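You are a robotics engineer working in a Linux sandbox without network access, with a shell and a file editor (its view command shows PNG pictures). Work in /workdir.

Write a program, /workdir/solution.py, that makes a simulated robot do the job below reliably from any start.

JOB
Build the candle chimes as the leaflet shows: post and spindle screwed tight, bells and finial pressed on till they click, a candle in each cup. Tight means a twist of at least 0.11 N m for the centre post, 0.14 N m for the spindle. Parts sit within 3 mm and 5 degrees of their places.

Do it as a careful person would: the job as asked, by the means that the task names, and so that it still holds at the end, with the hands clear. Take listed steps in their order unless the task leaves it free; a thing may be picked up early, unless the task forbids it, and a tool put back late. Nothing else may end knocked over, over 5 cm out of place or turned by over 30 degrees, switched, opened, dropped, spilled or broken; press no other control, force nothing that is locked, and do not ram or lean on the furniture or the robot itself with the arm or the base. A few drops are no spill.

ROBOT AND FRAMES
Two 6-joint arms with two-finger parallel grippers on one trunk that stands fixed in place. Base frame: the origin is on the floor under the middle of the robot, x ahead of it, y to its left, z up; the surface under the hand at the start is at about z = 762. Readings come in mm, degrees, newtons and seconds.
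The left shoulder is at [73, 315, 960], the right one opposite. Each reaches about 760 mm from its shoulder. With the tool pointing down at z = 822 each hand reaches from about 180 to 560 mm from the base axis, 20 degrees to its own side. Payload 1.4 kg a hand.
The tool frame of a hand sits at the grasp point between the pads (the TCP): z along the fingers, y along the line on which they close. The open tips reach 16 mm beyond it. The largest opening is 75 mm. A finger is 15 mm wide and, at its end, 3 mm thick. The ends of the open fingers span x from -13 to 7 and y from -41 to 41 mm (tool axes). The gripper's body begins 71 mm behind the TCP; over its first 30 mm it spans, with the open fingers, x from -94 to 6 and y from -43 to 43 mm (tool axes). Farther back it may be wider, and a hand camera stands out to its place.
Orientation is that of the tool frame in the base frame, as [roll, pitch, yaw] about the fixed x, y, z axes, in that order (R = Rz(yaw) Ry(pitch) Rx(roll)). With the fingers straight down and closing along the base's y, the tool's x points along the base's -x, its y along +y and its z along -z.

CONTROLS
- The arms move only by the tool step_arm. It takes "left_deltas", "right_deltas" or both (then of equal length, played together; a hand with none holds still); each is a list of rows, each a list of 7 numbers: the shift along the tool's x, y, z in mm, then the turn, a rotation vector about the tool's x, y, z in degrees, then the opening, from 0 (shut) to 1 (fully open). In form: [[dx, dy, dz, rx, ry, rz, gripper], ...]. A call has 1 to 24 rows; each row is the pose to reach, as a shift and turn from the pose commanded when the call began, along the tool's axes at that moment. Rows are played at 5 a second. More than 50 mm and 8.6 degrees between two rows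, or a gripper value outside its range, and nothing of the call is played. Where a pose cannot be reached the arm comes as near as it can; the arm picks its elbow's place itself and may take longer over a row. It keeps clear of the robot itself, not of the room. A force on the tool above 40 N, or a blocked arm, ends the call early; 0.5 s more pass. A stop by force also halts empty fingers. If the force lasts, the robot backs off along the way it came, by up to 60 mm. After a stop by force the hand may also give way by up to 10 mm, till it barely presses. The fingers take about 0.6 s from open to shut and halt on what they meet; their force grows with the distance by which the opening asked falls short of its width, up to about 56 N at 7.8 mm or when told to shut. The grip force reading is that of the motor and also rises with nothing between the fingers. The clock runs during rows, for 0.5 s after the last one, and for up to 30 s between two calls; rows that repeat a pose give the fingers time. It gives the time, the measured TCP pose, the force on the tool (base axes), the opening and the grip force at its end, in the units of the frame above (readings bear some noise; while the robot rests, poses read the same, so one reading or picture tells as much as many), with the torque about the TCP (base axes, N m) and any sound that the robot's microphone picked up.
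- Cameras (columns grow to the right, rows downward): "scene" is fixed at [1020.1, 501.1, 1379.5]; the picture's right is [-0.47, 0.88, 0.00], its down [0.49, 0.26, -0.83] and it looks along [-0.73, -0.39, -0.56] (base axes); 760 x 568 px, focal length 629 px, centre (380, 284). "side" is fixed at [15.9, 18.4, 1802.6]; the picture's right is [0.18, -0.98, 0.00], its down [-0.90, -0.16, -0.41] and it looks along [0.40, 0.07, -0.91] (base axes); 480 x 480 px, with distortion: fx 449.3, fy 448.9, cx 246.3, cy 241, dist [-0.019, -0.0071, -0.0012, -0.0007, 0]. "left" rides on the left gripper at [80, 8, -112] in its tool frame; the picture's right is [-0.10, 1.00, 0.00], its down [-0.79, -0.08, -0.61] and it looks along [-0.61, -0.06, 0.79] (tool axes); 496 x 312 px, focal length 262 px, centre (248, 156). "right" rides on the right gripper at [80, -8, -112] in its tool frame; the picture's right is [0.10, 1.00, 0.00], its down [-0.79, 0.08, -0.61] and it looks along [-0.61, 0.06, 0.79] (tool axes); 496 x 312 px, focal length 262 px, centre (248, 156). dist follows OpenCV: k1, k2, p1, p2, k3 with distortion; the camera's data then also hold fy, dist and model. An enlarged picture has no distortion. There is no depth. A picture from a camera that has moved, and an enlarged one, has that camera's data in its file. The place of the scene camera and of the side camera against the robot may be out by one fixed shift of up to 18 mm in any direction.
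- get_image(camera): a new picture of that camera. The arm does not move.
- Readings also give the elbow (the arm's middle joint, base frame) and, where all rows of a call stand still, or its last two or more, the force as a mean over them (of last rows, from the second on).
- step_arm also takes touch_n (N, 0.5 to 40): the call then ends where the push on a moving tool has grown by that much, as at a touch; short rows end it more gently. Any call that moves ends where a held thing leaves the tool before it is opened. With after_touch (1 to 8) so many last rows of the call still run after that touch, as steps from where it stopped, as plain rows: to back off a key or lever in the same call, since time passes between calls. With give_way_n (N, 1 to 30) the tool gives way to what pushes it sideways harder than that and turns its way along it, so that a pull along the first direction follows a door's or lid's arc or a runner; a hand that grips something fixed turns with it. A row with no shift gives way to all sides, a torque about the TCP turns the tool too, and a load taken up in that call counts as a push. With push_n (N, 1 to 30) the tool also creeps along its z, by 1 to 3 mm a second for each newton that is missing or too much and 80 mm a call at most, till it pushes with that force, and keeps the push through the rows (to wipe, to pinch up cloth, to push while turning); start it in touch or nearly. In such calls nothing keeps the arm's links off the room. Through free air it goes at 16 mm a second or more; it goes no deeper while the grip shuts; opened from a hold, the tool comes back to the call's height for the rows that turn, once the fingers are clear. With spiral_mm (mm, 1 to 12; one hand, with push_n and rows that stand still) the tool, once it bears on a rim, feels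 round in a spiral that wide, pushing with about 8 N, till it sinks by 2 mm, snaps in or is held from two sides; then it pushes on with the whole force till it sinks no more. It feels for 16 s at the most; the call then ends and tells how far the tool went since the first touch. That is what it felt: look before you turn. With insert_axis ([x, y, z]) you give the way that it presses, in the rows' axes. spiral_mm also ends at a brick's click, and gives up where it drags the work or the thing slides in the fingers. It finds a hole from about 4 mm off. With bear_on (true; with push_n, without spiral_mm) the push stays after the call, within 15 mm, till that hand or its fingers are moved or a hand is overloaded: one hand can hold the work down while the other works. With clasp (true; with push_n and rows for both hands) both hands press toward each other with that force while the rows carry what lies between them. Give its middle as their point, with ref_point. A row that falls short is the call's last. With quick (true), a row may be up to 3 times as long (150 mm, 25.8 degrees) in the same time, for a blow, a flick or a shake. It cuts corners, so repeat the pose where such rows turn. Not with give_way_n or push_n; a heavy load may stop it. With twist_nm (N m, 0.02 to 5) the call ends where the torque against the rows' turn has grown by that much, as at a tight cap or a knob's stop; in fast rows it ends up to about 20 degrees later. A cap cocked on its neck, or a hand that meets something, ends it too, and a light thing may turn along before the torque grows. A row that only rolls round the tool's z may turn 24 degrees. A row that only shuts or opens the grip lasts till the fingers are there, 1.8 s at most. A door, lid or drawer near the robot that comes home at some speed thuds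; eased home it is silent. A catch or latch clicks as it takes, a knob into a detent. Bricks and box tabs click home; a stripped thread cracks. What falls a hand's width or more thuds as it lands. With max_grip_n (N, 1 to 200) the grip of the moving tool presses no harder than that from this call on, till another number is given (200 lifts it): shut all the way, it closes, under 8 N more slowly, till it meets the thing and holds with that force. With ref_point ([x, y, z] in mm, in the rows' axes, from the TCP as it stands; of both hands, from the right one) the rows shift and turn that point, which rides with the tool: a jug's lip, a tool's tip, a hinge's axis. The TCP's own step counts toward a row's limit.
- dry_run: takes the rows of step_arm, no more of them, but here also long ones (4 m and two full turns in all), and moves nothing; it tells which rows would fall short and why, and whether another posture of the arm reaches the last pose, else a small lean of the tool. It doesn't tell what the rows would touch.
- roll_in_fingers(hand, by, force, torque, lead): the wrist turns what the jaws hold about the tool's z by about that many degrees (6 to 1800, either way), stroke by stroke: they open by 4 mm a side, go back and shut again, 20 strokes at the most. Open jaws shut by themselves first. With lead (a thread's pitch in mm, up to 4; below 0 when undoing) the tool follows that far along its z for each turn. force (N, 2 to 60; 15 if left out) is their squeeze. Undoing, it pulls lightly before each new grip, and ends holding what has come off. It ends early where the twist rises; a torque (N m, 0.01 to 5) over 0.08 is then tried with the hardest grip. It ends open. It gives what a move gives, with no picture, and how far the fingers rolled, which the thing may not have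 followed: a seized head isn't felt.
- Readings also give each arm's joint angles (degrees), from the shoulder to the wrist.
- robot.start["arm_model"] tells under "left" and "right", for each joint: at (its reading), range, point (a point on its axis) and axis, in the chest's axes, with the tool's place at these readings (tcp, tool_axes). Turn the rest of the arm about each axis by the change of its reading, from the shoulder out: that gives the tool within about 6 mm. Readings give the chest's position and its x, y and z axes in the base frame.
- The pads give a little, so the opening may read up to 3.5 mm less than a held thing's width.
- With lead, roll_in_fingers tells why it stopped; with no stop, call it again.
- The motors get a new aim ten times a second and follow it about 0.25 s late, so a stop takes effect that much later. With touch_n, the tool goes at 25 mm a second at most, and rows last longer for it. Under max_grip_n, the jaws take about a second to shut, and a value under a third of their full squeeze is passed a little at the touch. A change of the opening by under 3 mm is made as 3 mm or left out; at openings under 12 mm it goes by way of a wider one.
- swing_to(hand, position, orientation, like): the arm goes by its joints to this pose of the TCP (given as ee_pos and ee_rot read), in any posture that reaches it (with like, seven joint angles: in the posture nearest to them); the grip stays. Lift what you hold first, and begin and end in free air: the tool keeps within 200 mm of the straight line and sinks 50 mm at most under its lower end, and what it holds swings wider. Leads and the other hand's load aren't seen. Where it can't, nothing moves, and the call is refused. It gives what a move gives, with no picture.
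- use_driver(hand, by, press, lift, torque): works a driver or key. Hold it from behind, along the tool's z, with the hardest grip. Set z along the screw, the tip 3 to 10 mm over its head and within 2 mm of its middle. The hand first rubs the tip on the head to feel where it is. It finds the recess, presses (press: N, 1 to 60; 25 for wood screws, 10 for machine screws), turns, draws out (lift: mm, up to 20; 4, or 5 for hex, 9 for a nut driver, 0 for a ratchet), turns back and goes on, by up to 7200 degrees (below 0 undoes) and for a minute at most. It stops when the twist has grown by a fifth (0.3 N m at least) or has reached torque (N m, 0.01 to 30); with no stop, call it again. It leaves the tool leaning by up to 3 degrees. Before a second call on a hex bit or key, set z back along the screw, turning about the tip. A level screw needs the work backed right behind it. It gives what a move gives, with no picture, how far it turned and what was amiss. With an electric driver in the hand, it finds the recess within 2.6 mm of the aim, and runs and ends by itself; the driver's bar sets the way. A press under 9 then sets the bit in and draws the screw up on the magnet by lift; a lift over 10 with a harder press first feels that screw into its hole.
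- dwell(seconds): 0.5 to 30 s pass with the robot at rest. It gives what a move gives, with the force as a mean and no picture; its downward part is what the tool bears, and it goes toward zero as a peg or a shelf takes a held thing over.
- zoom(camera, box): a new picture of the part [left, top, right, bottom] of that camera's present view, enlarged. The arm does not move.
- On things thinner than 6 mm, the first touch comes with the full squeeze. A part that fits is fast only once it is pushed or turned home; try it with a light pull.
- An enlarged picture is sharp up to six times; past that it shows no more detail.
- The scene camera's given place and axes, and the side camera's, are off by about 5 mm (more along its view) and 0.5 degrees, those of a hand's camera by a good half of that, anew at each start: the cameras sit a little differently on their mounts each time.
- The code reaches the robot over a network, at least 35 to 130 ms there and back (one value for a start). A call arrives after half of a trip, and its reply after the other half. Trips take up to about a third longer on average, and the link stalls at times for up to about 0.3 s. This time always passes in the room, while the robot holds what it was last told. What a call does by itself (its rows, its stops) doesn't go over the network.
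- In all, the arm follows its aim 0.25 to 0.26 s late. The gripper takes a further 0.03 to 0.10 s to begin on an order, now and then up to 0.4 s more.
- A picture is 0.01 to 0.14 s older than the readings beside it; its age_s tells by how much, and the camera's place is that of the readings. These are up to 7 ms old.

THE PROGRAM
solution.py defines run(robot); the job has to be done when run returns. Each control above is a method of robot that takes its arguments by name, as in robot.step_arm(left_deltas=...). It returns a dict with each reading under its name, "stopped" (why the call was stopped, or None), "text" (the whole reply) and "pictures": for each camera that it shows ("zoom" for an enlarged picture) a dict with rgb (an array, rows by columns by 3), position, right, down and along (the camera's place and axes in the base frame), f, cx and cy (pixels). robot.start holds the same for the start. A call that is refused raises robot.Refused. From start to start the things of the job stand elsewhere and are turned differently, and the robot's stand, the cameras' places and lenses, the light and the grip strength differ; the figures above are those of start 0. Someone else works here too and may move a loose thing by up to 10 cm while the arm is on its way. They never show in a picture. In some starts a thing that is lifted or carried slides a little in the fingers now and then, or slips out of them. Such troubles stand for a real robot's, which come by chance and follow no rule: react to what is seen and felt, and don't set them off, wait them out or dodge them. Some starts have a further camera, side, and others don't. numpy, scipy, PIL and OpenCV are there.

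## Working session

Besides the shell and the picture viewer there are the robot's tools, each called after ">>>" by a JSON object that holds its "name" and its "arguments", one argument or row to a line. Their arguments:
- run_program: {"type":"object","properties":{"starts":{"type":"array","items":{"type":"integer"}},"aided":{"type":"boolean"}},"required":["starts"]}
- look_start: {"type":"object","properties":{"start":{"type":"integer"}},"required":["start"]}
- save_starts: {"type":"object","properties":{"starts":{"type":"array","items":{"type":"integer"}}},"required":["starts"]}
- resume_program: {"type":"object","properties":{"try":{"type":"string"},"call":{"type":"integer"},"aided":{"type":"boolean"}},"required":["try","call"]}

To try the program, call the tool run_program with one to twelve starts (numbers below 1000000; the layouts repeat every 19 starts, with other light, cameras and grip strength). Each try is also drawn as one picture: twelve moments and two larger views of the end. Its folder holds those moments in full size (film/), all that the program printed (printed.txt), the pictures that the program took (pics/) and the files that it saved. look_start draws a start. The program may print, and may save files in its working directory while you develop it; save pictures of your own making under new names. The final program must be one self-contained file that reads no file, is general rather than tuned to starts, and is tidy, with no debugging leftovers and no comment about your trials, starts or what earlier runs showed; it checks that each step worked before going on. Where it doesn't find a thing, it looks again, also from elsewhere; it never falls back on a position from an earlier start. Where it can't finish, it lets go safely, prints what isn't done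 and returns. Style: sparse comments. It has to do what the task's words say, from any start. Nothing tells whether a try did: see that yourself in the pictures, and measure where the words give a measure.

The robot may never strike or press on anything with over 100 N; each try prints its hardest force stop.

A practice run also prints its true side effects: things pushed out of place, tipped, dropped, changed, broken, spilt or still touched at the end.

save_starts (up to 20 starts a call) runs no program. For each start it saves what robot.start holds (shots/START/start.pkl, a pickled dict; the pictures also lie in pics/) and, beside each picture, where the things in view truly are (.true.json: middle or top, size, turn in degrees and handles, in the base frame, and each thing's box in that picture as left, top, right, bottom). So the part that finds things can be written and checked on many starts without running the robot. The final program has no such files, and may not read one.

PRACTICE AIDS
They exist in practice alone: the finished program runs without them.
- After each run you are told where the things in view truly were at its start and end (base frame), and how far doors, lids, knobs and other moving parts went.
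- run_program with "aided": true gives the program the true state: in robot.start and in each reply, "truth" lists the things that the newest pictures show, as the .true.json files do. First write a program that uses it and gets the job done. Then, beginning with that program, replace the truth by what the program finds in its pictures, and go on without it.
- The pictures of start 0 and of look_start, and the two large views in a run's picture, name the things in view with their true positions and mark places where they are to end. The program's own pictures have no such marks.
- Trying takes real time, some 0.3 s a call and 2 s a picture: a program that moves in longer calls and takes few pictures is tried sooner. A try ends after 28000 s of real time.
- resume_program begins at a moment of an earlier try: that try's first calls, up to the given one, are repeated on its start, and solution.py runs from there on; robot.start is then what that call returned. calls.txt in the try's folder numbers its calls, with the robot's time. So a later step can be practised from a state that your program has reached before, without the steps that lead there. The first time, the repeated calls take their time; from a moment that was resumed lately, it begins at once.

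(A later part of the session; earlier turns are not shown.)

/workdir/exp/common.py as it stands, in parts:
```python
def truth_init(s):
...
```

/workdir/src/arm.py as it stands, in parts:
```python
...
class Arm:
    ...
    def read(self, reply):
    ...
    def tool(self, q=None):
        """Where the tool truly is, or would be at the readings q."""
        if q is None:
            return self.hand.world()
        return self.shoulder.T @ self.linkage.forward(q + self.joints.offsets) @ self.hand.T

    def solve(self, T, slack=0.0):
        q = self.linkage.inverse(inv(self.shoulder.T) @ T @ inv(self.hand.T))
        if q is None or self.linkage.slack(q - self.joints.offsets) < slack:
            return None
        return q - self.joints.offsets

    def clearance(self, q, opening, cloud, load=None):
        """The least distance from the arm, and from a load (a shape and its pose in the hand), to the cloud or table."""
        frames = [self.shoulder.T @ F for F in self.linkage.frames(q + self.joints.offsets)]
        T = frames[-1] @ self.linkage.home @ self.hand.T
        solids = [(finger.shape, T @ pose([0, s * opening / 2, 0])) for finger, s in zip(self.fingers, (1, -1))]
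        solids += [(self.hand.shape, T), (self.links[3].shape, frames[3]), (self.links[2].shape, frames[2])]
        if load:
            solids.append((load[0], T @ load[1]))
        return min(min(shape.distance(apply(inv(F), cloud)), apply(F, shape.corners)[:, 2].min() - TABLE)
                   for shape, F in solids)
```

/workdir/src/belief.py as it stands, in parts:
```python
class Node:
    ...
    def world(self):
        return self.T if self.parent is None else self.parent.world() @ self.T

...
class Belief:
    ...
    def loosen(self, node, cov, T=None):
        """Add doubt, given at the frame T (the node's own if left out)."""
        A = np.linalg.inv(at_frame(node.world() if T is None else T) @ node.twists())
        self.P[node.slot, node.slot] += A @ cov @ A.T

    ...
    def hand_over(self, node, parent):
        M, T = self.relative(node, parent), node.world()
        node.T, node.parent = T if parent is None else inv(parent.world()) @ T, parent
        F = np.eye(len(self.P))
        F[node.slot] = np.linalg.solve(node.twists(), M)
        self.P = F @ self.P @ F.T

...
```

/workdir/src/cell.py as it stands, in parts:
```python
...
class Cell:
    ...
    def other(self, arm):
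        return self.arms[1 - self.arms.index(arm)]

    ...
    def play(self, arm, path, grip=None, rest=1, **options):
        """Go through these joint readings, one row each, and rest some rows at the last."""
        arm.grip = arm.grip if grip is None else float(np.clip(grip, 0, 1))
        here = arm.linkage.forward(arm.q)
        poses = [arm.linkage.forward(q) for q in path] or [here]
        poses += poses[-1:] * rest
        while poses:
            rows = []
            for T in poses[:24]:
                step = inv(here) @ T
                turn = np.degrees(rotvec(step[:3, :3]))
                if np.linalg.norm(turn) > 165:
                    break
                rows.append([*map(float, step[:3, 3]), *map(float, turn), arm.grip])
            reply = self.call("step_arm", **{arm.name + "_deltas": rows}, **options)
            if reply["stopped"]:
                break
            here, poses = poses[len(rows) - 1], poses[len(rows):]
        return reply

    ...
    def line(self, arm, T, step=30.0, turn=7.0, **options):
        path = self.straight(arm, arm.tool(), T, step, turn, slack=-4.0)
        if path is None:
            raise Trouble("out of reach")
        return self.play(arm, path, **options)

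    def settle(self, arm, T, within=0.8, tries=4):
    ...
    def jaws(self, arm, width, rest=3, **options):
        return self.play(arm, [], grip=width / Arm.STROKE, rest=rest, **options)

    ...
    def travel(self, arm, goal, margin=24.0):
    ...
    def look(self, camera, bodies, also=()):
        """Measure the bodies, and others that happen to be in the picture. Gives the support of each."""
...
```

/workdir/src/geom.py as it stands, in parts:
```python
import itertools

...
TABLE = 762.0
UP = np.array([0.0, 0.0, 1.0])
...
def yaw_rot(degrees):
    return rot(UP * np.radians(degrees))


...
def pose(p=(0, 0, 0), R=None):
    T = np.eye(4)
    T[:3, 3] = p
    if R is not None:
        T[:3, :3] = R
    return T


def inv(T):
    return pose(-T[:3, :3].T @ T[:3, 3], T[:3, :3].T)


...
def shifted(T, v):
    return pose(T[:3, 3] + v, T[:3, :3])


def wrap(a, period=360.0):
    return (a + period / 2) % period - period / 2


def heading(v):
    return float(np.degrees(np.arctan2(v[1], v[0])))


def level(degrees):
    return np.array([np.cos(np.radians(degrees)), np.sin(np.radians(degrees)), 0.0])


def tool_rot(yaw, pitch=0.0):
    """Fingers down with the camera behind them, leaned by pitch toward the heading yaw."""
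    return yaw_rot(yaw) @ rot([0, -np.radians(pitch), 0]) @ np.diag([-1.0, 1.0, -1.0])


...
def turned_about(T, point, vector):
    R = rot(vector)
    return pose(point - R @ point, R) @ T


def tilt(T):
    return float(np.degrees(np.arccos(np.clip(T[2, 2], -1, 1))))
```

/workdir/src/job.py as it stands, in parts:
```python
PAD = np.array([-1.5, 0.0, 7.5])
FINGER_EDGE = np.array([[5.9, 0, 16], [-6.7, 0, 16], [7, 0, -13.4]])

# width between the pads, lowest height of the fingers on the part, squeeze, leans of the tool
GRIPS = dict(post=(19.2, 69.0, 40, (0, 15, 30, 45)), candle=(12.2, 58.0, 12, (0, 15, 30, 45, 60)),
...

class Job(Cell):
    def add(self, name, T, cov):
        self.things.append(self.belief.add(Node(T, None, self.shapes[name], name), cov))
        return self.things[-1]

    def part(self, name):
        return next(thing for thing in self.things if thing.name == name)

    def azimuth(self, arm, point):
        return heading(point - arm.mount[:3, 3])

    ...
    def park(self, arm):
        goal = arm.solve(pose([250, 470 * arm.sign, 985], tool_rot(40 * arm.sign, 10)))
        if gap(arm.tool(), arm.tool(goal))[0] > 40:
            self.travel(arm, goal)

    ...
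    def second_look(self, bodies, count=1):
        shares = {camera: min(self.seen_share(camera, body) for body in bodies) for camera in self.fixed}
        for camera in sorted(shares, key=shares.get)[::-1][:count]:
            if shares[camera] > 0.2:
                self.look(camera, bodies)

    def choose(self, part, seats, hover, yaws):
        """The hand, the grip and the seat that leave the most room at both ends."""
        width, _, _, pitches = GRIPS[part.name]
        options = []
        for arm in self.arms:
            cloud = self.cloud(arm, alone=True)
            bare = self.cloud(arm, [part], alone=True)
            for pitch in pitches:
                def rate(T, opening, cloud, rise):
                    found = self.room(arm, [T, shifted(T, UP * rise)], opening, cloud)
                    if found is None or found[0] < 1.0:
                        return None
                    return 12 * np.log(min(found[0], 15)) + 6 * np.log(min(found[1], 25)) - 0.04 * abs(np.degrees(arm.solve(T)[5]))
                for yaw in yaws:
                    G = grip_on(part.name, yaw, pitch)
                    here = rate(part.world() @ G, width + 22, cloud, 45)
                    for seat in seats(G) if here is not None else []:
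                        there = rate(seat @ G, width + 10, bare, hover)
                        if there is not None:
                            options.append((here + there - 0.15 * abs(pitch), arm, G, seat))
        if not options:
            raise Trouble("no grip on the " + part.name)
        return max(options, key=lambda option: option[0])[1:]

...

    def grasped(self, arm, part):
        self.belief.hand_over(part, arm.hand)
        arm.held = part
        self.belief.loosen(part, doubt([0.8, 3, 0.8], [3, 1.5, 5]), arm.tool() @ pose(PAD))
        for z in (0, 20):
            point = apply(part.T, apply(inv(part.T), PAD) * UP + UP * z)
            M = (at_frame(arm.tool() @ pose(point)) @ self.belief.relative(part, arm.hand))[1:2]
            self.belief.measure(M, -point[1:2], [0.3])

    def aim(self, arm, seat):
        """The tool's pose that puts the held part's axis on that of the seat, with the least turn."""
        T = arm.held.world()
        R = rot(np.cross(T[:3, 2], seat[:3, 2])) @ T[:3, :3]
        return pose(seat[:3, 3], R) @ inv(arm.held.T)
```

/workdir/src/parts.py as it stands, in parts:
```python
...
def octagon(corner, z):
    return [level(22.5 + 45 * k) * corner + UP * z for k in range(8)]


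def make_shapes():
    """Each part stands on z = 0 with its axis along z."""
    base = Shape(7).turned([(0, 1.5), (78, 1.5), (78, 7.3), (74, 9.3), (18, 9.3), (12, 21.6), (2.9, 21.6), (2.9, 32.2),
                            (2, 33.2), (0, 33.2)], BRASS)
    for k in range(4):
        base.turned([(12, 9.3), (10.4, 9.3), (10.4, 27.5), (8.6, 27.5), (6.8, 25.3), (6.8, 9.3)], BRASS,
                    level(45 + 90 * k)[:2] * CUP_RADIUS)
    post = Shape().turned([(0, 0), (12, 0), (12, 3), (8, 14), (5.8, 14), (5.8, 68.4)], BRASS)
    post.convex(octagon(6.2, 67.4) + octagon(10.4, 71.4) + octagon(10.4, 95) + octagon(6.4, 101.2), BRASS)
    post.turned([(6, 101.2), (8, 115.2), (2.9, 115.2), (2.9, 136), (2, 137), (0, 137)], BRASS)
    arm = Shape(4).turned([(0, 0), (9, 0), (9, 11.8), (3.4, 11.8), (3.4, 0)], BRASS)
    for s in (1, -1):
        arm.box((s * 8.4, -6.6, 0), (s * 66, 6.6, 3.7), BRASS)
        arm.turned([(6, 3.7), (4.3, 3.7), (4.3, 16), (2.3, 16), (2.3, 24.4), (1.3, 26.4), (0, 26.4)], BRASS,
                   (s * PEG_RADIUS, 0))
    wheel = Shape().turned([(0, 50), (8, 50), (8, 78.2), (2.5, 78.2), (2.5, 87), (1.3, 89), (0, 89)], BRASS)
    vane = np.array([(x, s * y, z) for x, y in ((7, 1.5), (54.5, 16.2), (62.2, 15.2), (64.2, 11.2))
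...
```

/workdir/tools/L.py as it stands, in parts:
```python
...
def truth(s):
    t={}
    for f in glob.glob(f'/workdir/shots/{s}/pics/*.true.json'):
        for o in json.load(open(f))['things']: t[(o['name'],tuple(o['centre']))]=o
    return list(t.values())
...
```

```bash
cd /workdir; python3 - <<'E'
s=open('src/job.py').read()
a=s.index('# width between'); b=s.index('class Job')
s=s[:a]+'''Grip = collections.namedtuple("Grip", "width lowest force leans step")
GRIPS = dict(post=Grip(20.5, 69.0, 25, (0, 15, 30, 45), 45), candle=Grip(12.4, 58.0, 12, (0, 15, 30, 45, 60), 20),
             arm=Grip(18.0, 2.5, 25, (0, -12, 15, 30, 42), 180), bell=Grip(14.0, 16.8, 50, (0, -12, 15, 30, 45), 20),
             wheel=Grip(16.0, 61.0, 25, (0, 15, 30, 45, 55), 20), spindle=Grip(21.0, 1.0, 30, (0, -12, 45, 60, 75), 45),
             finial=Grip(18.0, 1.0, 50, (0, 20, 40), 20))
AXIS_HEIGHT = dict(spindle=10.4, finial=8.6)
LYING_LEANS = (68, 78, 90, 105, -35, -45)


def grip_on(name, yaw, pitch, beyond=np.inf):
    """The tool's pose in the frame of a part; its fingers reach no farther than beyond past the part's axis."""
    R = tool_rot(yaw, pitch)
    edge = (FINGER_EDGE - PAD) @ R.T
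    back = max(0.0, (edge @ UP * 0 + edge[:, 0] * 0 + edge @ yaw_rot(0)[0]).max() - beyond)
    return pose(UP * (GRIPS[name].lowest - edge[:, 2].min()) - R @ PAD - [back, 0, 0], R)


def grips_for(part):
    grip = GRIPS[part.name]
    if tilt(part.world()) < 45:
        return [(grip_on(part.name, yaw, pitch), pitch) for pitch in grip.leans for yaw in range(0, 360, grip.step)]
    down = pose(R=yaw_rot(heading(-part.world()[2, :3])))
    return [(down @ grip_on(part.name, 0 if pitch > 0 else 180, pitch, AXIS_HEIGHT[part.name] - 2), abs(pitch - 80))
            for pitch in LYING_LEANS]


def spun(T, yaws):
    return [T @ pose(R=yaw_rot(yaw)) for yaw in yaws]


'''+s[b:]
s=s.replace("(edge @ UP * 0 + edge[:, 0] * 0 + edge @ yaw_rot(0)[0]).max()","edge[:, 0].max()")
a=s.index('    def choose'); b=s.index('    def grasped')
s=s[:a]+'''    def rate(self, arm, T, rise, opening, cloud):
        """How good a pose of the tool is, with the way up from it; None if it is not possible."""
        q, above = arm.solve(T, 5), arm.solve(shifted(T, UP * rise), 4)
        if q is None or above is None:
            return None
        room = min(arm.clearance(p, opening, cloud, floor=-6) for p in (q, above))
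        slack = min(map(arm.linkage.slack, (q, above)))
        if room < 0.5:
            return None
        return 12 * np.log(min(room, 15)) + 6 * np.log(min(slack, 25)) - 0.03 * abs(np.degrees(q[5])) - 0.1 * abs(np.degrees(q[4]) - 90)

    def choose(self, part, seats, rise):
        """The hand, the grip and the seat that leave the most room at both ends; None if there is none."""
        width, options = GRIPS[part.name].width, []
        for arm in self.arms:
            cloud, bare = self.cloud(arm, alone=True), self.cloud(arm, [part], alone=True)
            picks = {}
            for G, awkward in grips_for(part):
                score = self.rate(arm, part.world() @ G, 45, width + 22, cloud)
                if score is not None:
                    picks.setdefault(awkward if len(seats) > 4 else len(picks), []).append((score - 0.15 * abs(awkward), G))
            for group in picks.values():
                here, G = max(group, key=lambda pick: pick[0])
                for seat in seats:
                    there = self.rate(arm, seat @ G, rise, width + 10, bare)
                    if there is not None:
                        options.append((here + there, arm, G, seat))
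        return max(options, key=lambda option: option[0]) if options else None

    def pick(self, arm, part, G):
        grip = GRIPS[part.name]
        self.park(self.other(arm))
        self.jaws(arm, grip.width + 24, rest=0)
        self.travel(arm, arm.solve(shifted(part.world() @ G, UP * 45)))
        self.look(arm.name, [part], self.things)
        self.second_look([part])
        self.line(arm, shifted(part.world() @ G, UP * 16), step=10, touch_n=10)
        self.look(arm.name, [part], self.things)
        self.line(arm, shifted(part.world() @ G, UP * 2), step=6, touch_n=8)
        self.look(arm.name, [part])
        self.settle(arm, part.world() @ G, 1.0, 3)
        self.jaws(arm, 0, rest=3, max_grip_n=grip.force)
        self.grasped(arm, part)
        self.line(arm, shifted(arm.tool(), UP * 42), step=8)
        self.look(arm.name, [part])

'''+s[b:]
s+='''
    def hover(self, arm, holder, local, rise, travel_rise):
        """Bring the held part over its seat, which is at local in the holder's frame."""
        part, base = arm.held, self.part("base")
        marks = [holder] if holder is base else [holder, base]
        self.travel(arm, arm.solve(shifted(holder.world() @ local @ inv(part.T), UP * travel_rise)))
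        for attempt in range(5):
            self.look(arm.name, [part, holder], self.things)
            self.second_look([part, holder])
            seat = holder.world() @ local
            off = inv(seat) @ part.world()
            self.note("hover", part, holder, off)
            if attempt and np.hypot(*off[:2, 3]) < 0.9 and tilt(off) < 1.2 and off[2, 3] < rise + 4:
                break
            self.settle(arm, shifted(self.aim(arm, seat), UP * rise), 0.6, 3)

    def note(self, *a):
        pass

    def lower(self, arm, seat, touch, beyond=10.0):
        self.line(arm, shifted(self.aim(arm, seat), -UP * beyond), step=3, rest=0, touch_n=touch)
        return (inv(seat) @ arm.held.world())[2, 3]

    def relax(self, arm):
        for _ in range(3):
            if arm.force[2] > 3:
                self.line(arm, shifted(arm.tool(), UP * arm.force[2] * 0.8), step=6)

    def release(self, arm, holder, cov, rise=40):
        part = arm.held
        self.relax(arm)
        self.belief.hand_over(part, holder)
        arm.held = None
        self.jaws(arm, GRIPS[part.name].width + 16, rest=2)
        self.belief.loosen(part, cov)
        if rise:
            self.line(arm, shifted(arm.tool(), UP * rise), step=10)

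    def arc(self, arm, part, pitch):
        """The widest range of headings through which the open hand can turn about an upright part."""
        cloud, width = self.cloud(arm, alone=True), GRIPS[part.name].width
        middle, runs = self.azimuth(arm, part.middle()), [[]]
        for yaw in middle + np.arange(-104, 105, 8):
            q = arm.solve(pose(part.world()[:3, 3]) @ grip_on(part.name, yaw, pitch), 7)
            if q is not None and arm.clearance(q, width + 18, cloud) > 3.5:
                runs[-1].append(yaw)
            else:
                runs.append([])
        return max(runs, key=len)

    def swing(self, arm, part, angle, turn=8.0, **options):
        """Turn the tool about the part's axis by the angle; gives how far it went."""
        start, axis = arm.tool(), part.world()[:3, 3]
        steps = np.linspace(0, angle, int(abs(angle) / turn) + 2)[1:]
        path = [arm.solve(turned_about(start, axis, UP * np.radians(a)), -4) for a in steps]
        self.play(arm, list(itertools.takewhile(lambda q: q is not None, path)), **options)
        return wrap(heading(arm.tool()[:3, 1]) - heading(start[:3, 1]) - angle / 2) + angle / 2
'''
open('src/job.py','w').write(s)
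s=open('src/arm.py').read()
s=s.replace("def clearance(self, q, opening, cloud, load=None):","def clearance(self, q, opening, cloud, load=None, floor=0.0):").replace("[:, 2].min() - TABLE)","[:, 2].min() - TABLE - floor)")
open('src/arm.py','w').write(s)
s=open('src/geom.py').read().replace("import itertools","import collections\nimport itertools")
open('src/geom.py','w').write(s)
s=open('src/parts.py').read().replace("octagon(10.4, 71.4) + octagon(10.4, 95)","octagon(10.6, 71.4) + octagon(10.6, 95)")
open('src/parts.py','w').write(s)
s=open('src/cell.py').read()
s=s.replace("                if np.linalg.norm(turn) > 165:","                if np.linalg.norm(turn) > 176:")
open('src/cell.py','w').write(s)
E
cat > /tmp/t2.py <<'E'
exec(open('/workdir/tools/L.py').read())
os.chdir('/tmp/fake'); _NAMES={'chime base':'base','centre post':'post','bell arm':'arm','vane wheel':'wheel','spindle':'spindle','flame finial':'finial','bell':'bell','chime candle':'candle','candle rack':'rack','leaflet':'leaflet'}
_reg=register
exec(open('/workdir/exp/common.py').read())
class R: pass
for k in map(int,sys.argv[1:]):
    r=R(); r.start=start(k); r.start['truth']=truth(k); s=Job(r); truth_init(s); B=s.part('base').world(); out=[]; t0=time.time()
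    def go(p,T,rise,yaws=range(0,360,20)):
        c=s.choose(p,spun(T,yaws),rise)
        out.append('%s:%s'%(p.name[:3],'NONE' if c is None else '%s%d/%d'%(c[1].name[0],round(180-tilt(c[2])),c[0])))
        p.T=T if c is None else c[3]
    def arcs(p): out.append('['+' '.join('%s%d:%d'%(a.name[0],pt,8*(len(s.arc(a,p,pt))-1)) for a in s.arms for pt in ((0,15,30) if p.name=='post' else (0,45,60)))+']')
    go(s.part('post'),B@pose([0,0,22]),35); arcs(s.part('post'))
    for i,c in enumerate([t for t in s.things if t.name=='candle']): go(c,B@pose(level(45+90*i)*55.4+UP*9.3),40)
    go(s.part('arm'),B@pose([0,0,137.2]),40,(0,90,180,270)); A=s.part('arm').T
    go(s.part('spindle'),B@pose([0,0,149]),30); arcs(s.part('spindle'))
    for i,c in zip((1,-1),[t for t in s.things if t.name=='bell']): go(c,A@pose([58.2*i,0,5]),40)
    go(s.part('wheel'),B@pose([0,0,160]),80)
    go(s.part('finial'),B@pose([0,0,238]),30)
    print(k,' '.join(out),'%.0fs'%(time.time()-t0),flush=True)
E
export OMP_NUM_THREADS=1 OPENBLAS_NUM_THREADS=1; (python3 /tmp/t2.py 0 1 2 3 4 5 6 7 8 9 > /tmp/a.txt 2>&1 &  python3 /tmp/t2.py 10 11 12 13 14 15 16 17 18 > /tmp/b.txt 2>&1; wait); cat /tmp/a.txt /tmp/b.txt
```

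```text
0 pos:r15/95 [l0:208 l15:208 l30:192 r0:0 r15:144 r30:160] can:l0/97 can:l15/97 can:l0/95 can:l0/95 arm:l15/81 spi:r78/84 [l0:-8 l45:176 l60:160 r0:-8 r45:144 r60:144] bel:l15/81 bel:l15/81 whe:r45/82 fin:l90/79 7s
1 pos:r15/96 [l0:208 l15:208 l30:192 r0:64 r15:208 r30:176] can:l15/97 can:l15/94 can:l45/92 can:l15/94 arm:l30/77 spi:r78/86 [l0:-8 l45:160 l60:160 r0:-8 r45:160 r60:144] bel:r30/79 bel:l15/82 whe:r45/82 fin:NONE 7s
2 pos:r15/97 [l0:208 l15:208 l30:192 r0:208 r15:208 r30:192] can:l15/97 can:l0/98 can:l0/89 can:l0/98 arm:r30/56 spi:r45/55 [l0:-8 l45:176 l60:160 r0:-8 r45:160 r60:160] bel:l15/82 bel:l15/84 whe:r30/84 fin:l68/85 7s
3 pos:r15/97 [l0:208 l15:208 l30:192 r0:208 r15:208 r30:192] can:l15/97 can:l0/98 can:l0/90 can:l0/97 arm:l42/66 spi:l68/59 [l0:-8 l45:176 l60:160 r0:-8 r45:160 r60:160] bel:l15/81 bel:l15/83 whe:l30/84 fin:l78/85 7s
4 pos:r15/96 [l0:208 l15:208 l30:192 r0:208 r15:208 r30:192] can:l15/97 can:l0/97 can:l0/89 can:l0/96 arm:l15/81 spi:r78/69 [l0:-8 l45:176 l60:160 r0:-8 r45:160 r60:160] bel:l15/83 bel:l15/83 whe:l45/81 fin:l68/81 7s
5 pos:r15/96 [l0:208 l15:208 l30:192 r0:24 r15:192 r30:176] can:l0/94 can:l45/91 can:l15/94 can:l15/97 arm:l15/81 spi:r45/55 [l0:-8 l45:160 l60:160 r0:-8 r45:144 r60:144] bel:l30/81 bel:l15/82 whe:l55/81 fin:NONE 6s
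6 pos:l15/96 [l0:208 l15:208 l30:192 r0:8 r15:160 r30:160] can:l15/96 can:l0/93 can:l30/93 can:l15/96 arm:l30/81 spi:r78/86 [l0:-8 l45:176 l60:160 r0:-8 r45:144 r60:144] bel:l15/81 bel:l15/84 whe:r45/84 fin:l45/48 6s
7 pos:r15/96 [l0:56 l15:208 l30:176 r0:208 r15:208 r30:192] can:l15/92 can:l45/92 can:l45/92 can:r60/86 arm:r30/76 spi:r68/80 [l0:-8 l45:160 l60:144 r0:-8 r45:160 r60:160] bel:l15/81 bel:l30/80 whe:r30/83 fin:l78/85 5s
8 pos:l15/97 [l0:208 l15:208 l30:192 r0:-8 r15:112 r30:144] can:l0/94 can:l15/96 can:l15/97 can:l0/94 arm:l30/79 spi:l78/81 [l0:-8 l45:160 l60:160 r0:-8 r45:144 r60:144] bel:l15/84 bel:l30/80 whe:r45/83 fin:NONE 7s
9 pos:r30/94 [l0:64 l15:208 l30:176 r0:208 r15:208 r30:192] can:l15/94 can:l15/93 can:l45/92 can:l15/93 arm:r15/80 spi:NONE [l0:-8 l45:160 l60:144 r0:-8 r45:160 r60:160] bel:l15/82 bel:l30/79 whe:r45/83 fin:l78/84 5s
10 pos:r15/97 [l0:56 l15:208 l30:176 r0:24 r15:192 r30:176] can:l0/94 can:l45/92 can:l15/93 can:l15/93 arm:r30/76 spi:r68/82 [l0:-8 l45:160 l60:144 r0:-8 r45:144 r60:144] bel:r30/80 bel:r15/80 whe:l55/82 fin:NONE 7s
11 pos:l15/97 [l0:208 l15:208 l30:192 r0:208 r15:208 r30:192] can:l0/89 can:l0/98 can:l0/98 can:l0/98 arm:l42/71 spi:NONE [l0:-8 l45:176 l60:144 r0:-8 r45:160 r60:160] bel:l15/81 bel:l0/80 whe:l45/82 fin:l68/79 7s
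12 pos:r15/97 [l0:40 l15:208 l30:176 r0:208 r15:208 r30:192] can:l0/93 can:r60/85 can:l15/94 can:l0/93 arm:l30/78 spi:r78/81 [l0:-8 l45:144 l60:144 r0:-8 r45:160 r60:144] bel:l30/79 bel:l30/81 whe:r30/79 fin:l78/83 6s
13 pos:r15/97 [l0:80 l15:208 l30:192 r0:56 r15:208 r30:176] can:l0/95 can:l15/96 can:l15/95 can:l0/95 arm:l15/80 spi:NONE [l0:-8 l45:160 l60:144 r0:-8 r45:160 r60:144] bel:l30/80 bel:l15/81 whe:r45/82 fin:l45/56 6s
14 pos:r30/93 [l0:208 l15:208 l30:192 r0:80 r15:208 r30:192] can:l15/92 can:l45/92 can:l15/93 can:l15/93 arm:r15/81 spi:r78/81 [l0:-8 l45:160 l60:144 r0:-8 r45:160 r60:144] bel:l15/82 bel:l30/76 whe:r30/82 fin:l78/79 6s
15 pos:r15/97 [l0:208 l15:208 l30:192 r0:208 r15:208 r30:192] can:l0/93 can:l0/93 can:l15/95 can:l15/96 arm:r15/81 spi:r78/61 [l0:-8 l45:160 l60:160 r0:-8 r45:160 r60:160] bel:l15/83 bel:l15/82 whe:r45/83 fin:l78/84 7s
16 pos:r15/94 [l0:40 l15:208 l30:176 r0:-8 r15:144 r30:160] can:l45/91 can:l15/92 can:l60/71 can:l15/92 arm:l30/76 spi:l90/75 [l0:-8 l45:144 l60:144 r0:-8 r45:144 r60:144] bel:r30/81 bel:l30/81 whe:r45/82 fin:l90/84 5s
17 pos:r30/95 [l0:16 l15:176 l30:160 r0:-8 r15:-8 r30:80] can:l45/90 can:l60/55 can:l45/88 can:l45/92 arm:l30/77 spi:r68/71 [l0:-8 l45:144 l60:144 r0:-8 r45:112 r60:128] bel:l30/76 bel:l30/81 whe:l55/81 fin:l45/53 3s
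18 pos:r15/95 [l0:208 l15:208 l30:192 r0:8 r15:160 r30:160] can:l15/97 can:l0/95 can:l0/93 can:l0/97 arm:l15/82 spi:NONE [l0:-8 l45:160 l60:160 r0:-8 r45:144 r60:144] bel:l30/80 bel:r30/79 whe:l45/83 fin:r90/78 7s
```

```bash
cd /workdir && ls && cat order.txt mk.sh && wc -l src/*.py dev.py exp/*.py tools/*.py && cat src/geom.py src/shape.py src/parts.py
```

```text
dev.py
exp
fing.npy
mk.sh
order.txt
par.json
pics
runs
shots
solution.py
src
src_old
start0
tools
geom shape parts belief sight arm cell find job
#!/bin/bash
# usage: mk.sh [extra files...]  builds solution.py
cd /workdir; : > solution.py
for f in $(cat order.txt); do [ -f src/$f.py ] && { cat src/$f.py; printf '\n\n'; } >> solution.py; done
for f in "$@"; do cat $f >> solution.py; printf '\n\n' >> solution.py; done
python3 - <<'P'
s=open('/workdir/solution.py').read().rstrip()+'\n'; open('/workdir/solution.py','w').write(s); compile(s,'s','exec')
P
  155 src/arm.py
  109 src/belief.py
  208 src/cell.py
   91 src/geom.py
  196 src/job.py
   67 src/parts.py
  139 src/shape.py
  202 src/sight.py
   58 dev.py
   57 exp/basic.py
   32 exp/common.py
   31 exp/e1.py
   22 exp/e2.py
   53 exp/x1.py
    9 exp/x2.py
   22 tools/L.py
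   68 tools/calib.py
   27 tools/fake.py
   74 tools/fing.py
   17 tools/lib.py
   14 tools/mont.py
   22 tools/rect.py
 1673 total
import collections
import itertools

import numpy as np
import cv2
from scipy.ndimage import maximum_filter1d
from scipy.spatial import ConvexHull
from scipy.spatial.transform import Rotation

TABLE = 762.0
UP = np.array([0.0, 0.0, 1.0])


def unit(v):
    v = np.asarray(v, float)
    return v / max(np.linalg.norm(v), 1e-12)


def rot(vector):
    return cv2.Rodrigues(np.asarray(vector, float).reshape(3))[0]


def rotvec(R):
    return Rotation.from_matrix(R).as_rotvec()


def yaw_rot(degrees):
    return rot(UP * np.radians(degrees))


def skew(v):
    return np.array([[0, -v[2], v[1]], [v[2], 0, -v[0]], [-v[1], v[0], 0]])


def angle_about(axis, a, b):
    return np.arctan2(np.cross(a, b) @ axis, a @ b - (a @ axis) * (b @ axis))


def pose(p=(0, 0, 0), R=None):
    T = np.eye(4)
    T[:3, 3] = p
    if R is not None:
        T[:3, :3] = R
    return T


def inv(T):
    return pose(-T[:3, :3].T @ T[:3, 3], T[:3, :3].T)


def apply(T, points):
    return np.asarray(points, float) @ T[:3, :3].T + T[:3, 3]


def shifted(T, v):
    return pose(T[:3, 3] + v, T[:3, :3])


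def wrap(a, period=360.0):
    return (a + period / 2) % period - period / 2


def heading(v):
    return float(np.degrees(np.arctan2(v[1], v[0])))


def level(degrees):
    return np.array([np.cos(np.radians(degrees)), np.sin(np.radians(degrees)), 0.0])


def tool_rot(yaw, pitch=0.0):
    """Fingers down with the camera behind them, leaned by pitch toward the heading yaw."""
    return yaw_rot(yaw) @ rot([0, -np.radians(pitch), 0]) @ np.diag([-1.0, 1.0, -1.0])


def gap(A, B):
    """The distance (mm) and the angle (degrees) between two poses."""
    return np.linalg.norm(A[:3, 3] - B[:3, 3]), np.degrees(np.linalg.norm(rotvec(A[:3, :3].T @ B[:3, :3])))


def blend(A, B, t):
    return pose(A[:3, 3] + t * (B[:3, 3] - A[:3, 3]), rot(t * rotvec(B[:3, :3] @ A[:3, :3].T)) @ A[:3, :3])


def turned_about(T, point, vector):
    R = rot(vector)
    return pose(point - R @ point, R) @ T


def tilt(T):
    return float(np.degrees(np.arccos(np.clip(T[2, 2], -1, 1))))
BRASS, WAX, STEEL, DARK, WOOD, PAPER = range(6)


class Shape:
    """A rigid union of turned and flat-sided solids, with the edges that they show."""

    def __init__(self, grain=5.0):
        self.grain = grain
        self.cloud = np.zeros((0, 3))
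        self.cones = np.zeros((0, 7))
        self.rings = np.zeros((0, 11))
        self.lines = np.zeros((0, 14))
        self.hulls = []
        self.corners = np.zeros((0, 3))

    def turned(self, profile, stuff, at=(0.0, 0.0), drawn=True):
        """The profile (r, z) runs from the bottom outward and up; where it runs down it is a bore."""
        p = np.array(profile, float)
        d = np.diff(p, axis=0)
        normal = np.c_[d[:, 1], -d[:, 0]] / np.linalg.norm(d, axis=1)[:, None]
        for a, b in zip(p[:-1], p[1:]):
            if b[1] > a[1]:
                self.cones = np.vstack([self.cones, [*at, a[1], b[1], a[0], b[0], stuff + (0 if drawn else 0.25)]])
        for i in range(1, len(p) - 1 if drawn else 0):
            sharp = normal[i - 1] @ normal[i] < 0.86
            sunk = 7.0 if d[i - 1, 1] < 0 else 0.0
            self.rings = np.vstack([self.rings, [*at, p[i, 1], p[i, 0], *normal[i - 1], *normal[i], sharp, sunk, stuff]])
        for a, b in zip(p[:-1], p[1:]):
            for r, z in np.linspace(a, b, int(np.linalg.norm(b - a) / self.grain) + 2):
                around = np.linspace(0, 360, int(2 * np.pi * r / self.grain) + 3, endpoint=False)
                self.scatter([level(t) * r + [*at, z] for t in around])
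        ring = np.array([level(a) for a in range(0, 360, 30)])
        self.corners = np.vstack([self.corners] + [ring * r + [*at, z] for r, z in p])
        return self

    def convex(self, points, stuff, drawn=True):
        hull = ConvexHull(points)
        eq, pts = hull.equations, hull.points
        bounds = np.vstack([np.c_[np.eye(3), -pts.max(0)], np.c_[-np.eye(3), pts.min(0)]])
        self.hulls.append((np.unique(np.round(np.vstack([eq, bounds]), 4), axis=0), stuff))
        self.corners = np.vstack([self.corners, pts[hull.vertices]])
        for triangle in pts[hull.simplices]:
            n = int(np.ptp(triangle, axis=0).max() / self.grain * 1.3) + 1
            self.scatter(np.array([(i, j, n - i - j) for i in range(n + 1) for j in range(n + 1 - i)]) @ triangle / n)
        for i, others in enumerate(hull.neighbors if drawn else []):
            for j in others:
                bend = eq[i, :3] @ eq[j, :3]
                if j > i and bend < 0.9995:
                    a, b = np.intersect1d(hull.simplices[i], hull.simplices[j])
                    self.lines = np.vstack([self.lines, [*pts[a], *pts[b], *eq[i, :3], *eq[j, :3], bend < 0.6, stuff]])
        return self

    def scatter(self, points):
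        cloud = np.vstack([self.cloud, points])
        self.cloud = cloud[np.unique(np.round(cloud / self.grain * 1.2), axis=0, return_index=True)[1]]

    def distance(self, points):
        """A lower bound of the distance from the flat-sided solids to the nearest point."""
        low, high = self.corners.min(0), self.corners.max(0)
        points = points[np.all((points > low - 45) & (points < high + 45), axis=1)]
        if not len(points):
            return 45.0
        return min(45.0, *((points @ planes[:, :3].T + planes[:, 3]).max(1).min() for planes, _ in self.hulls))

    def box(self, low, high, stuff, drawn=True):
        return self.convex(list(itertools.product(*zip(low, high))), stuff, drawn)

    def edges(self, eye, step):
        """Rows of point, direction, outward normal (zero on a crease), depth to skip and stuff."""
        out = [np.zeros((0, 11))]
        if len(self.rings):
            count = np.clip(np.round(self.rings[:, 3] * 2 * np.pi / step), 6, 240).astype(int)
            g, t = spread(self.rings, count)
            radial = np.c_[np.cos(2 * np.pi * t), np.sin(2 * np.pi * t), 0 * t]
            p = g[:, :3] + radial * g[:, 3:4]
            n1, n2 = (radial * g[:, k:k + 1] + UP * g[:, k + 1:k + 2] for k in (4, 6))
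            out.append(seen_edges(eye, p, np.cross(UP, radial), n1, n2, g[:, 8], g[:, 9], g[:, 10]))
        if len(self.lines):
            length = np.linalg.norm(self.lines[:, 3:6] - self.lines[:, :3], axis=1)
            g, t = spread(self.lines, np.clip(np.round(length / step), 0, 60).astype(int))
            d = g[:, 3:6] - g[:, :3]
            out.append(seen_edges(eye, g[:, :3] + d * t[:, None], d, g[:, 6:9], g[:, 9:12], g[:, 12], 0 * t, g[:, 13]))
        c = self.cones[self.cones[:, 6] % 1 == 0]
        if len(c):
            slope = (c[:, 5] - c[:, 4]) / (c[:, 3] - c[:, 2])
            away = eye[:2] - c[:, :2]
            cos = (c[:, 4] + slope * (eye[2] - c[:, 2])) / np.maximum(np.hypot(*away.T), 1e-6)
            count = np.round(np.hypot(c[:, 3] - c[:, 2], c[:, 5] - c[:, 4]) / step).clip(1, 60).astype(int)
            for side in (1, -1):
                angle = np.arctan2(away[:, 1], away[:, 0]) + side * np.arccos(cos.clip(-1, 1))
                g, t = spread(np.c_[c, slope, angle], count * (np.abs(cos) < 1))
                radial = np.c_[np.cos(g[:, 8]), np.sin(g[:, 8]), 0 * t]
                d = radial * (g[:, 5:6] - g[:, 4:5]) + UP * (g[:, 3:4] - g[:, 2:3])
                p = g[:, :3] + radial * g[:, 4:5] + d * t[:, None]
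                out.append(np.c_[p, d, radial - UP * g[:, 7:8], 0 * t, g[:, 6]])
        return np.vstack(out)

    def hits(self, a, b, shrink=0.15):
        """Which kinds of stuff (as bits) each segment from a to b passes through."""
        bits = np.zeros(len(a), int)
        d = b - a
        middle = (self.corners.min(0) + self.corners.max(0)) / 2
        reach = np.linalg.norm(self.corners - middle, axis=1).max() + abs(shrink)
        t = (((middle - a) * d).sum(1) / (d * d).sum(1)).clip(0, 1)
        near = np.flatnonzero(np.linalg.norm(a + d * t[:, None] - middle, axis=1) < reach)
        if not len(near):
            return bits
        a, d = a[near], d[near]
        if len(self.cones):
            c = self.cones.T[:, None, :]
            x, y, z, dx, dy = a[:, :1] - c[0], a[:, 1:2] - c[1], a[:, 2:], d[:, :1], d[:, 1:2]
            dz = np.where(np.abs(d[:, 2:]) < 1e-6, 1e-6, d[:, 2:])
            t0, t1 = (c[2] + 0.02 - z) / dz, (c[3] - 0.02 - z) / dz
            t0, t1 = np.maximum(np.minimum(t0, t1), 0), np.minimum(np.maximum(t0, t1), 1)
            slope = (c[5] - c[4]) / (c[3] - c[2])
            r, dr = c[4] - shrink + slope * (z - c[2]), slope * dz
            qa, qb, qc = dx * dx + dy * dy - dr * dr, x * dx + y * dy - r * dr, x * x + y * y - r * r
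            inside = np.zeros(t0.shape, bool)
            for t in (t0, t1, np.clip(-qb / np.where(np.abs(qa) < 1e-9, 1e-9, qa), t0, t1)):
                inside |= (qa * t + 2 * qb) * t + qc < 0
            bits[near] |= np.bitwise_or.reduce((inside & (t1 > t0)) << c[6].astype(int), axis=1)
        for planes, stuff in self.hulls:
            gap, rate = a @ planes[:, :3].T + planes[:, 3] + shrink, d @ planes[:, :3].T
            t = -gap / np.where(np.abs(rate) < 1e-9, 1e-9, rate)
            enter = np.where(rate <= -1e-9, t, 0).max(1).clip(0, None)
            leave = np.where(rate > -1e-9, t, 1).min(1).clip(None, 1)
            bits[near] |= (leave > enter) << stuff
        return bits


def spread(rows, count):
    index = np.repeat(np.arange(len(rows)), count)
    return rows[index], (np.arange(len(index)) - (np.cumsum(count) - count)[index] + 0.5) / count[index]


def seen_edges(eye, p, d, n1, n2, sharp, sunk, stuff):
    f1, f2 = ((n * (eye - p)).sum(1) > 0 for n in (n1, n2))
    rim = f1 != f2
    return np.c_[p, d, (n1 + n2) * rim[:, None], sunk, stuff][rim | (f1 & f2 & (sharp > 0))]
CUP_RADIUS, PEG_RADIUS, STRIKER_RADIUS = 55.4, 58.2, 35.0


def octagon(corner, z):
    return [level(22.5 + 45 * k) * corner + UP * z for k in range(8)]


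def make_shapes():
    """Each part stands on z = 0 with its axis along z."""
    base = Shape(7).turned([(0, 1.5), (78, 1.5), (78, 7.3), (74, 9.3), (18, 9.3), (12, 21.6), (2.9, 21.6), (2.9, 32.2),
                            (2, 33.2), (0, 33.2)], BRASS)
    for k in range(4):
        base.turned([(12, 9.3), (10.4, 9.3), (10.4, 27.5), (8.6, 27.5), (6.8, 25.3), (6.8, 9.3)], BRASS,
                    level(45 + 90 * k)[:2] * CUP_RADIUS)
    post = Shape().turned([(0, 0), (12, 0), (12, 3), (8, 14), (5.8, 14), (5.8, 68.4)], BRASS)
    post.convex(octagon(6.2, 67.4) + octagon(10.6, 71.4) + octagon(10.6, 95) + octagon(6.4, 101.2), BRASS)
    post.turned([(6, 101.2), (8, 115.2), (2.9, 115.2), (2.9, 136), (2, 137), (0, 137)], BRASS)
    arm = Shape(4).turned([(0, 0), (9, 0), (9, 11.8), (3.4, 11.8), (3.4, 0)], BRASS)
    for s in (1, -1):
        arm.box((s * 8.4, -6.6, 0), (s * 66, 6.6, 3.7), BRASS)
        arm.turned([(6, 3.7), (4.3, 3.7), (4.3, 16), (2.3, 16), (2.3, 24.4), (1.3, 26.4), (0, 26.4)], BRASS,
                   (s * PEG_RADIUS, 0))
    wheel = Shape().turned([(0, 50), (8, 50), (8, 78.2), (2.5, 78.2), (2.5, 87), (1.3, 89), (0, 89)], BRASS)
    vane = np.array([(x, s * y, z) for x, y in ((7, 1.5), (54.5, 16.2), (62.2, 15.2), (64.2, 11.2))
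                     for s in (1, -1) for z in (-0.5, 0.5)]) @ rot([np.radians(25), 0, 0]).T
    for k in range(9):
        wheel.convex(vane @ yaw_rot(40 * k).T + UP * 52, BRASS)
    for k in range(3):
        wheel.turned([(0, 0), (2, 0), (3.6, 3), (3.6, 5.5), (1, 9), (1, 51)], BRASS, level(120 * k)[:2] * STRIKER_RADIUS)
    spindle = Shape(4).convex(octagon(11.3, 0) + octagon(11.3, 16), BRASS).turned([(9.9, 16), (2.5, 21)], BRASS)
    spindle.turned([(2, 21), (2, 75.8), (0.3, 80)], STEEL)
    finial = Shape(4).turned([(0, 0), (8, 0), (8, 12.2), (9.5, 18.2), (8.6, 24), (6.3, 30), (3.5, 36), (0.3, 41.8)], BRASS)
    bell = Shape().turned([(0, 0), (17, 0), (16.2, 4), (13.6, 9), (11.2, 13), (7, 15.8), (7, 27), (4, 30), (0, 30)], STEEL)
    candle = Shape().turned([(0, 0), (6.1, 0), (6.1, 84), (4.5, 91), (1.5, 94.4), (0, 94.4)], WAX)
    candle.scatter([UP * 100])
    rack = Shape(9).box((-95, -23.5, 0), (95, 23.5, 26), WOOD)
    leaflet = Shape(20).convex([(x, y, z) for x in (-210, 210) for y, z in ((-96, 0), (-93, 0), (54, 265), (57, 264))], PAPER)
    leaflet.convex([(x, y, z) for x in (-200, 200) for y, z in ((-90, 0), (96, 0), (10, 175))], PAPER, drawn=False)
    return dict(base=base, post=post, arm=arm, wheel=wheel, spindle=spindle, finial=finial, bell=bell, candle=candle,
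                rack=rack, leaflet=leaflet)


def make_finger(side):
    """Sections along z: front x, back x, inner y, outer y at the front and at the back."""
    sections = [[(front, side * inner, z), (front, side * t1, z), (back, side * inner, z), (back, side * t2, z)]
                for z, front, back, inner, t1, t2 in ((14.3, 5.9, -6.7, 0, 2.5, 2.6), (-13.4, 6.9, -29.4, 0, 6.6, 9),
                                                      (-37, 7, -57, 0, 16.5, 17), (-47, 7, -101, 0, 20.7, 21),
                                                      (-64, 7, -101, 0, 26, 22))]
    finger = Shape(9)
    for k in range(4):
        finger.convex(sections[k] + sections[k + 1], DARK, drawn=k < 2)
    finger.lines = finger.lines[~np.isclose(finger.lines[:, 2], finger.lines[:, 5]) | (finger.lines[:, 2] > 0)]
    finger.lines[:, 12] = 0
    return finger


def make_palm(camera_y):
    palm = Shape(16).box((-94, -52, -90), (7, 52, -65), DARK, False).box((-78, -34, -200), (-12, 34, -90), DARK, False)
    return palm.box((-12, -8, -134), (80, 8, -116), DARK, False).box(
        (72, camera_y - 16, -142), (104, camera_y + 16, -104), DARK, False)


def make_link(a, b, across, width):
    along = unit(b - a)
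    ends = (a - along * width, b + along * width)
    return Shape(22).convex([p + (across * s + np.cross(along, across) * t) * width
                             for p in ends for s in (1, -1) for t in (1, -1)], DARK, False)
```

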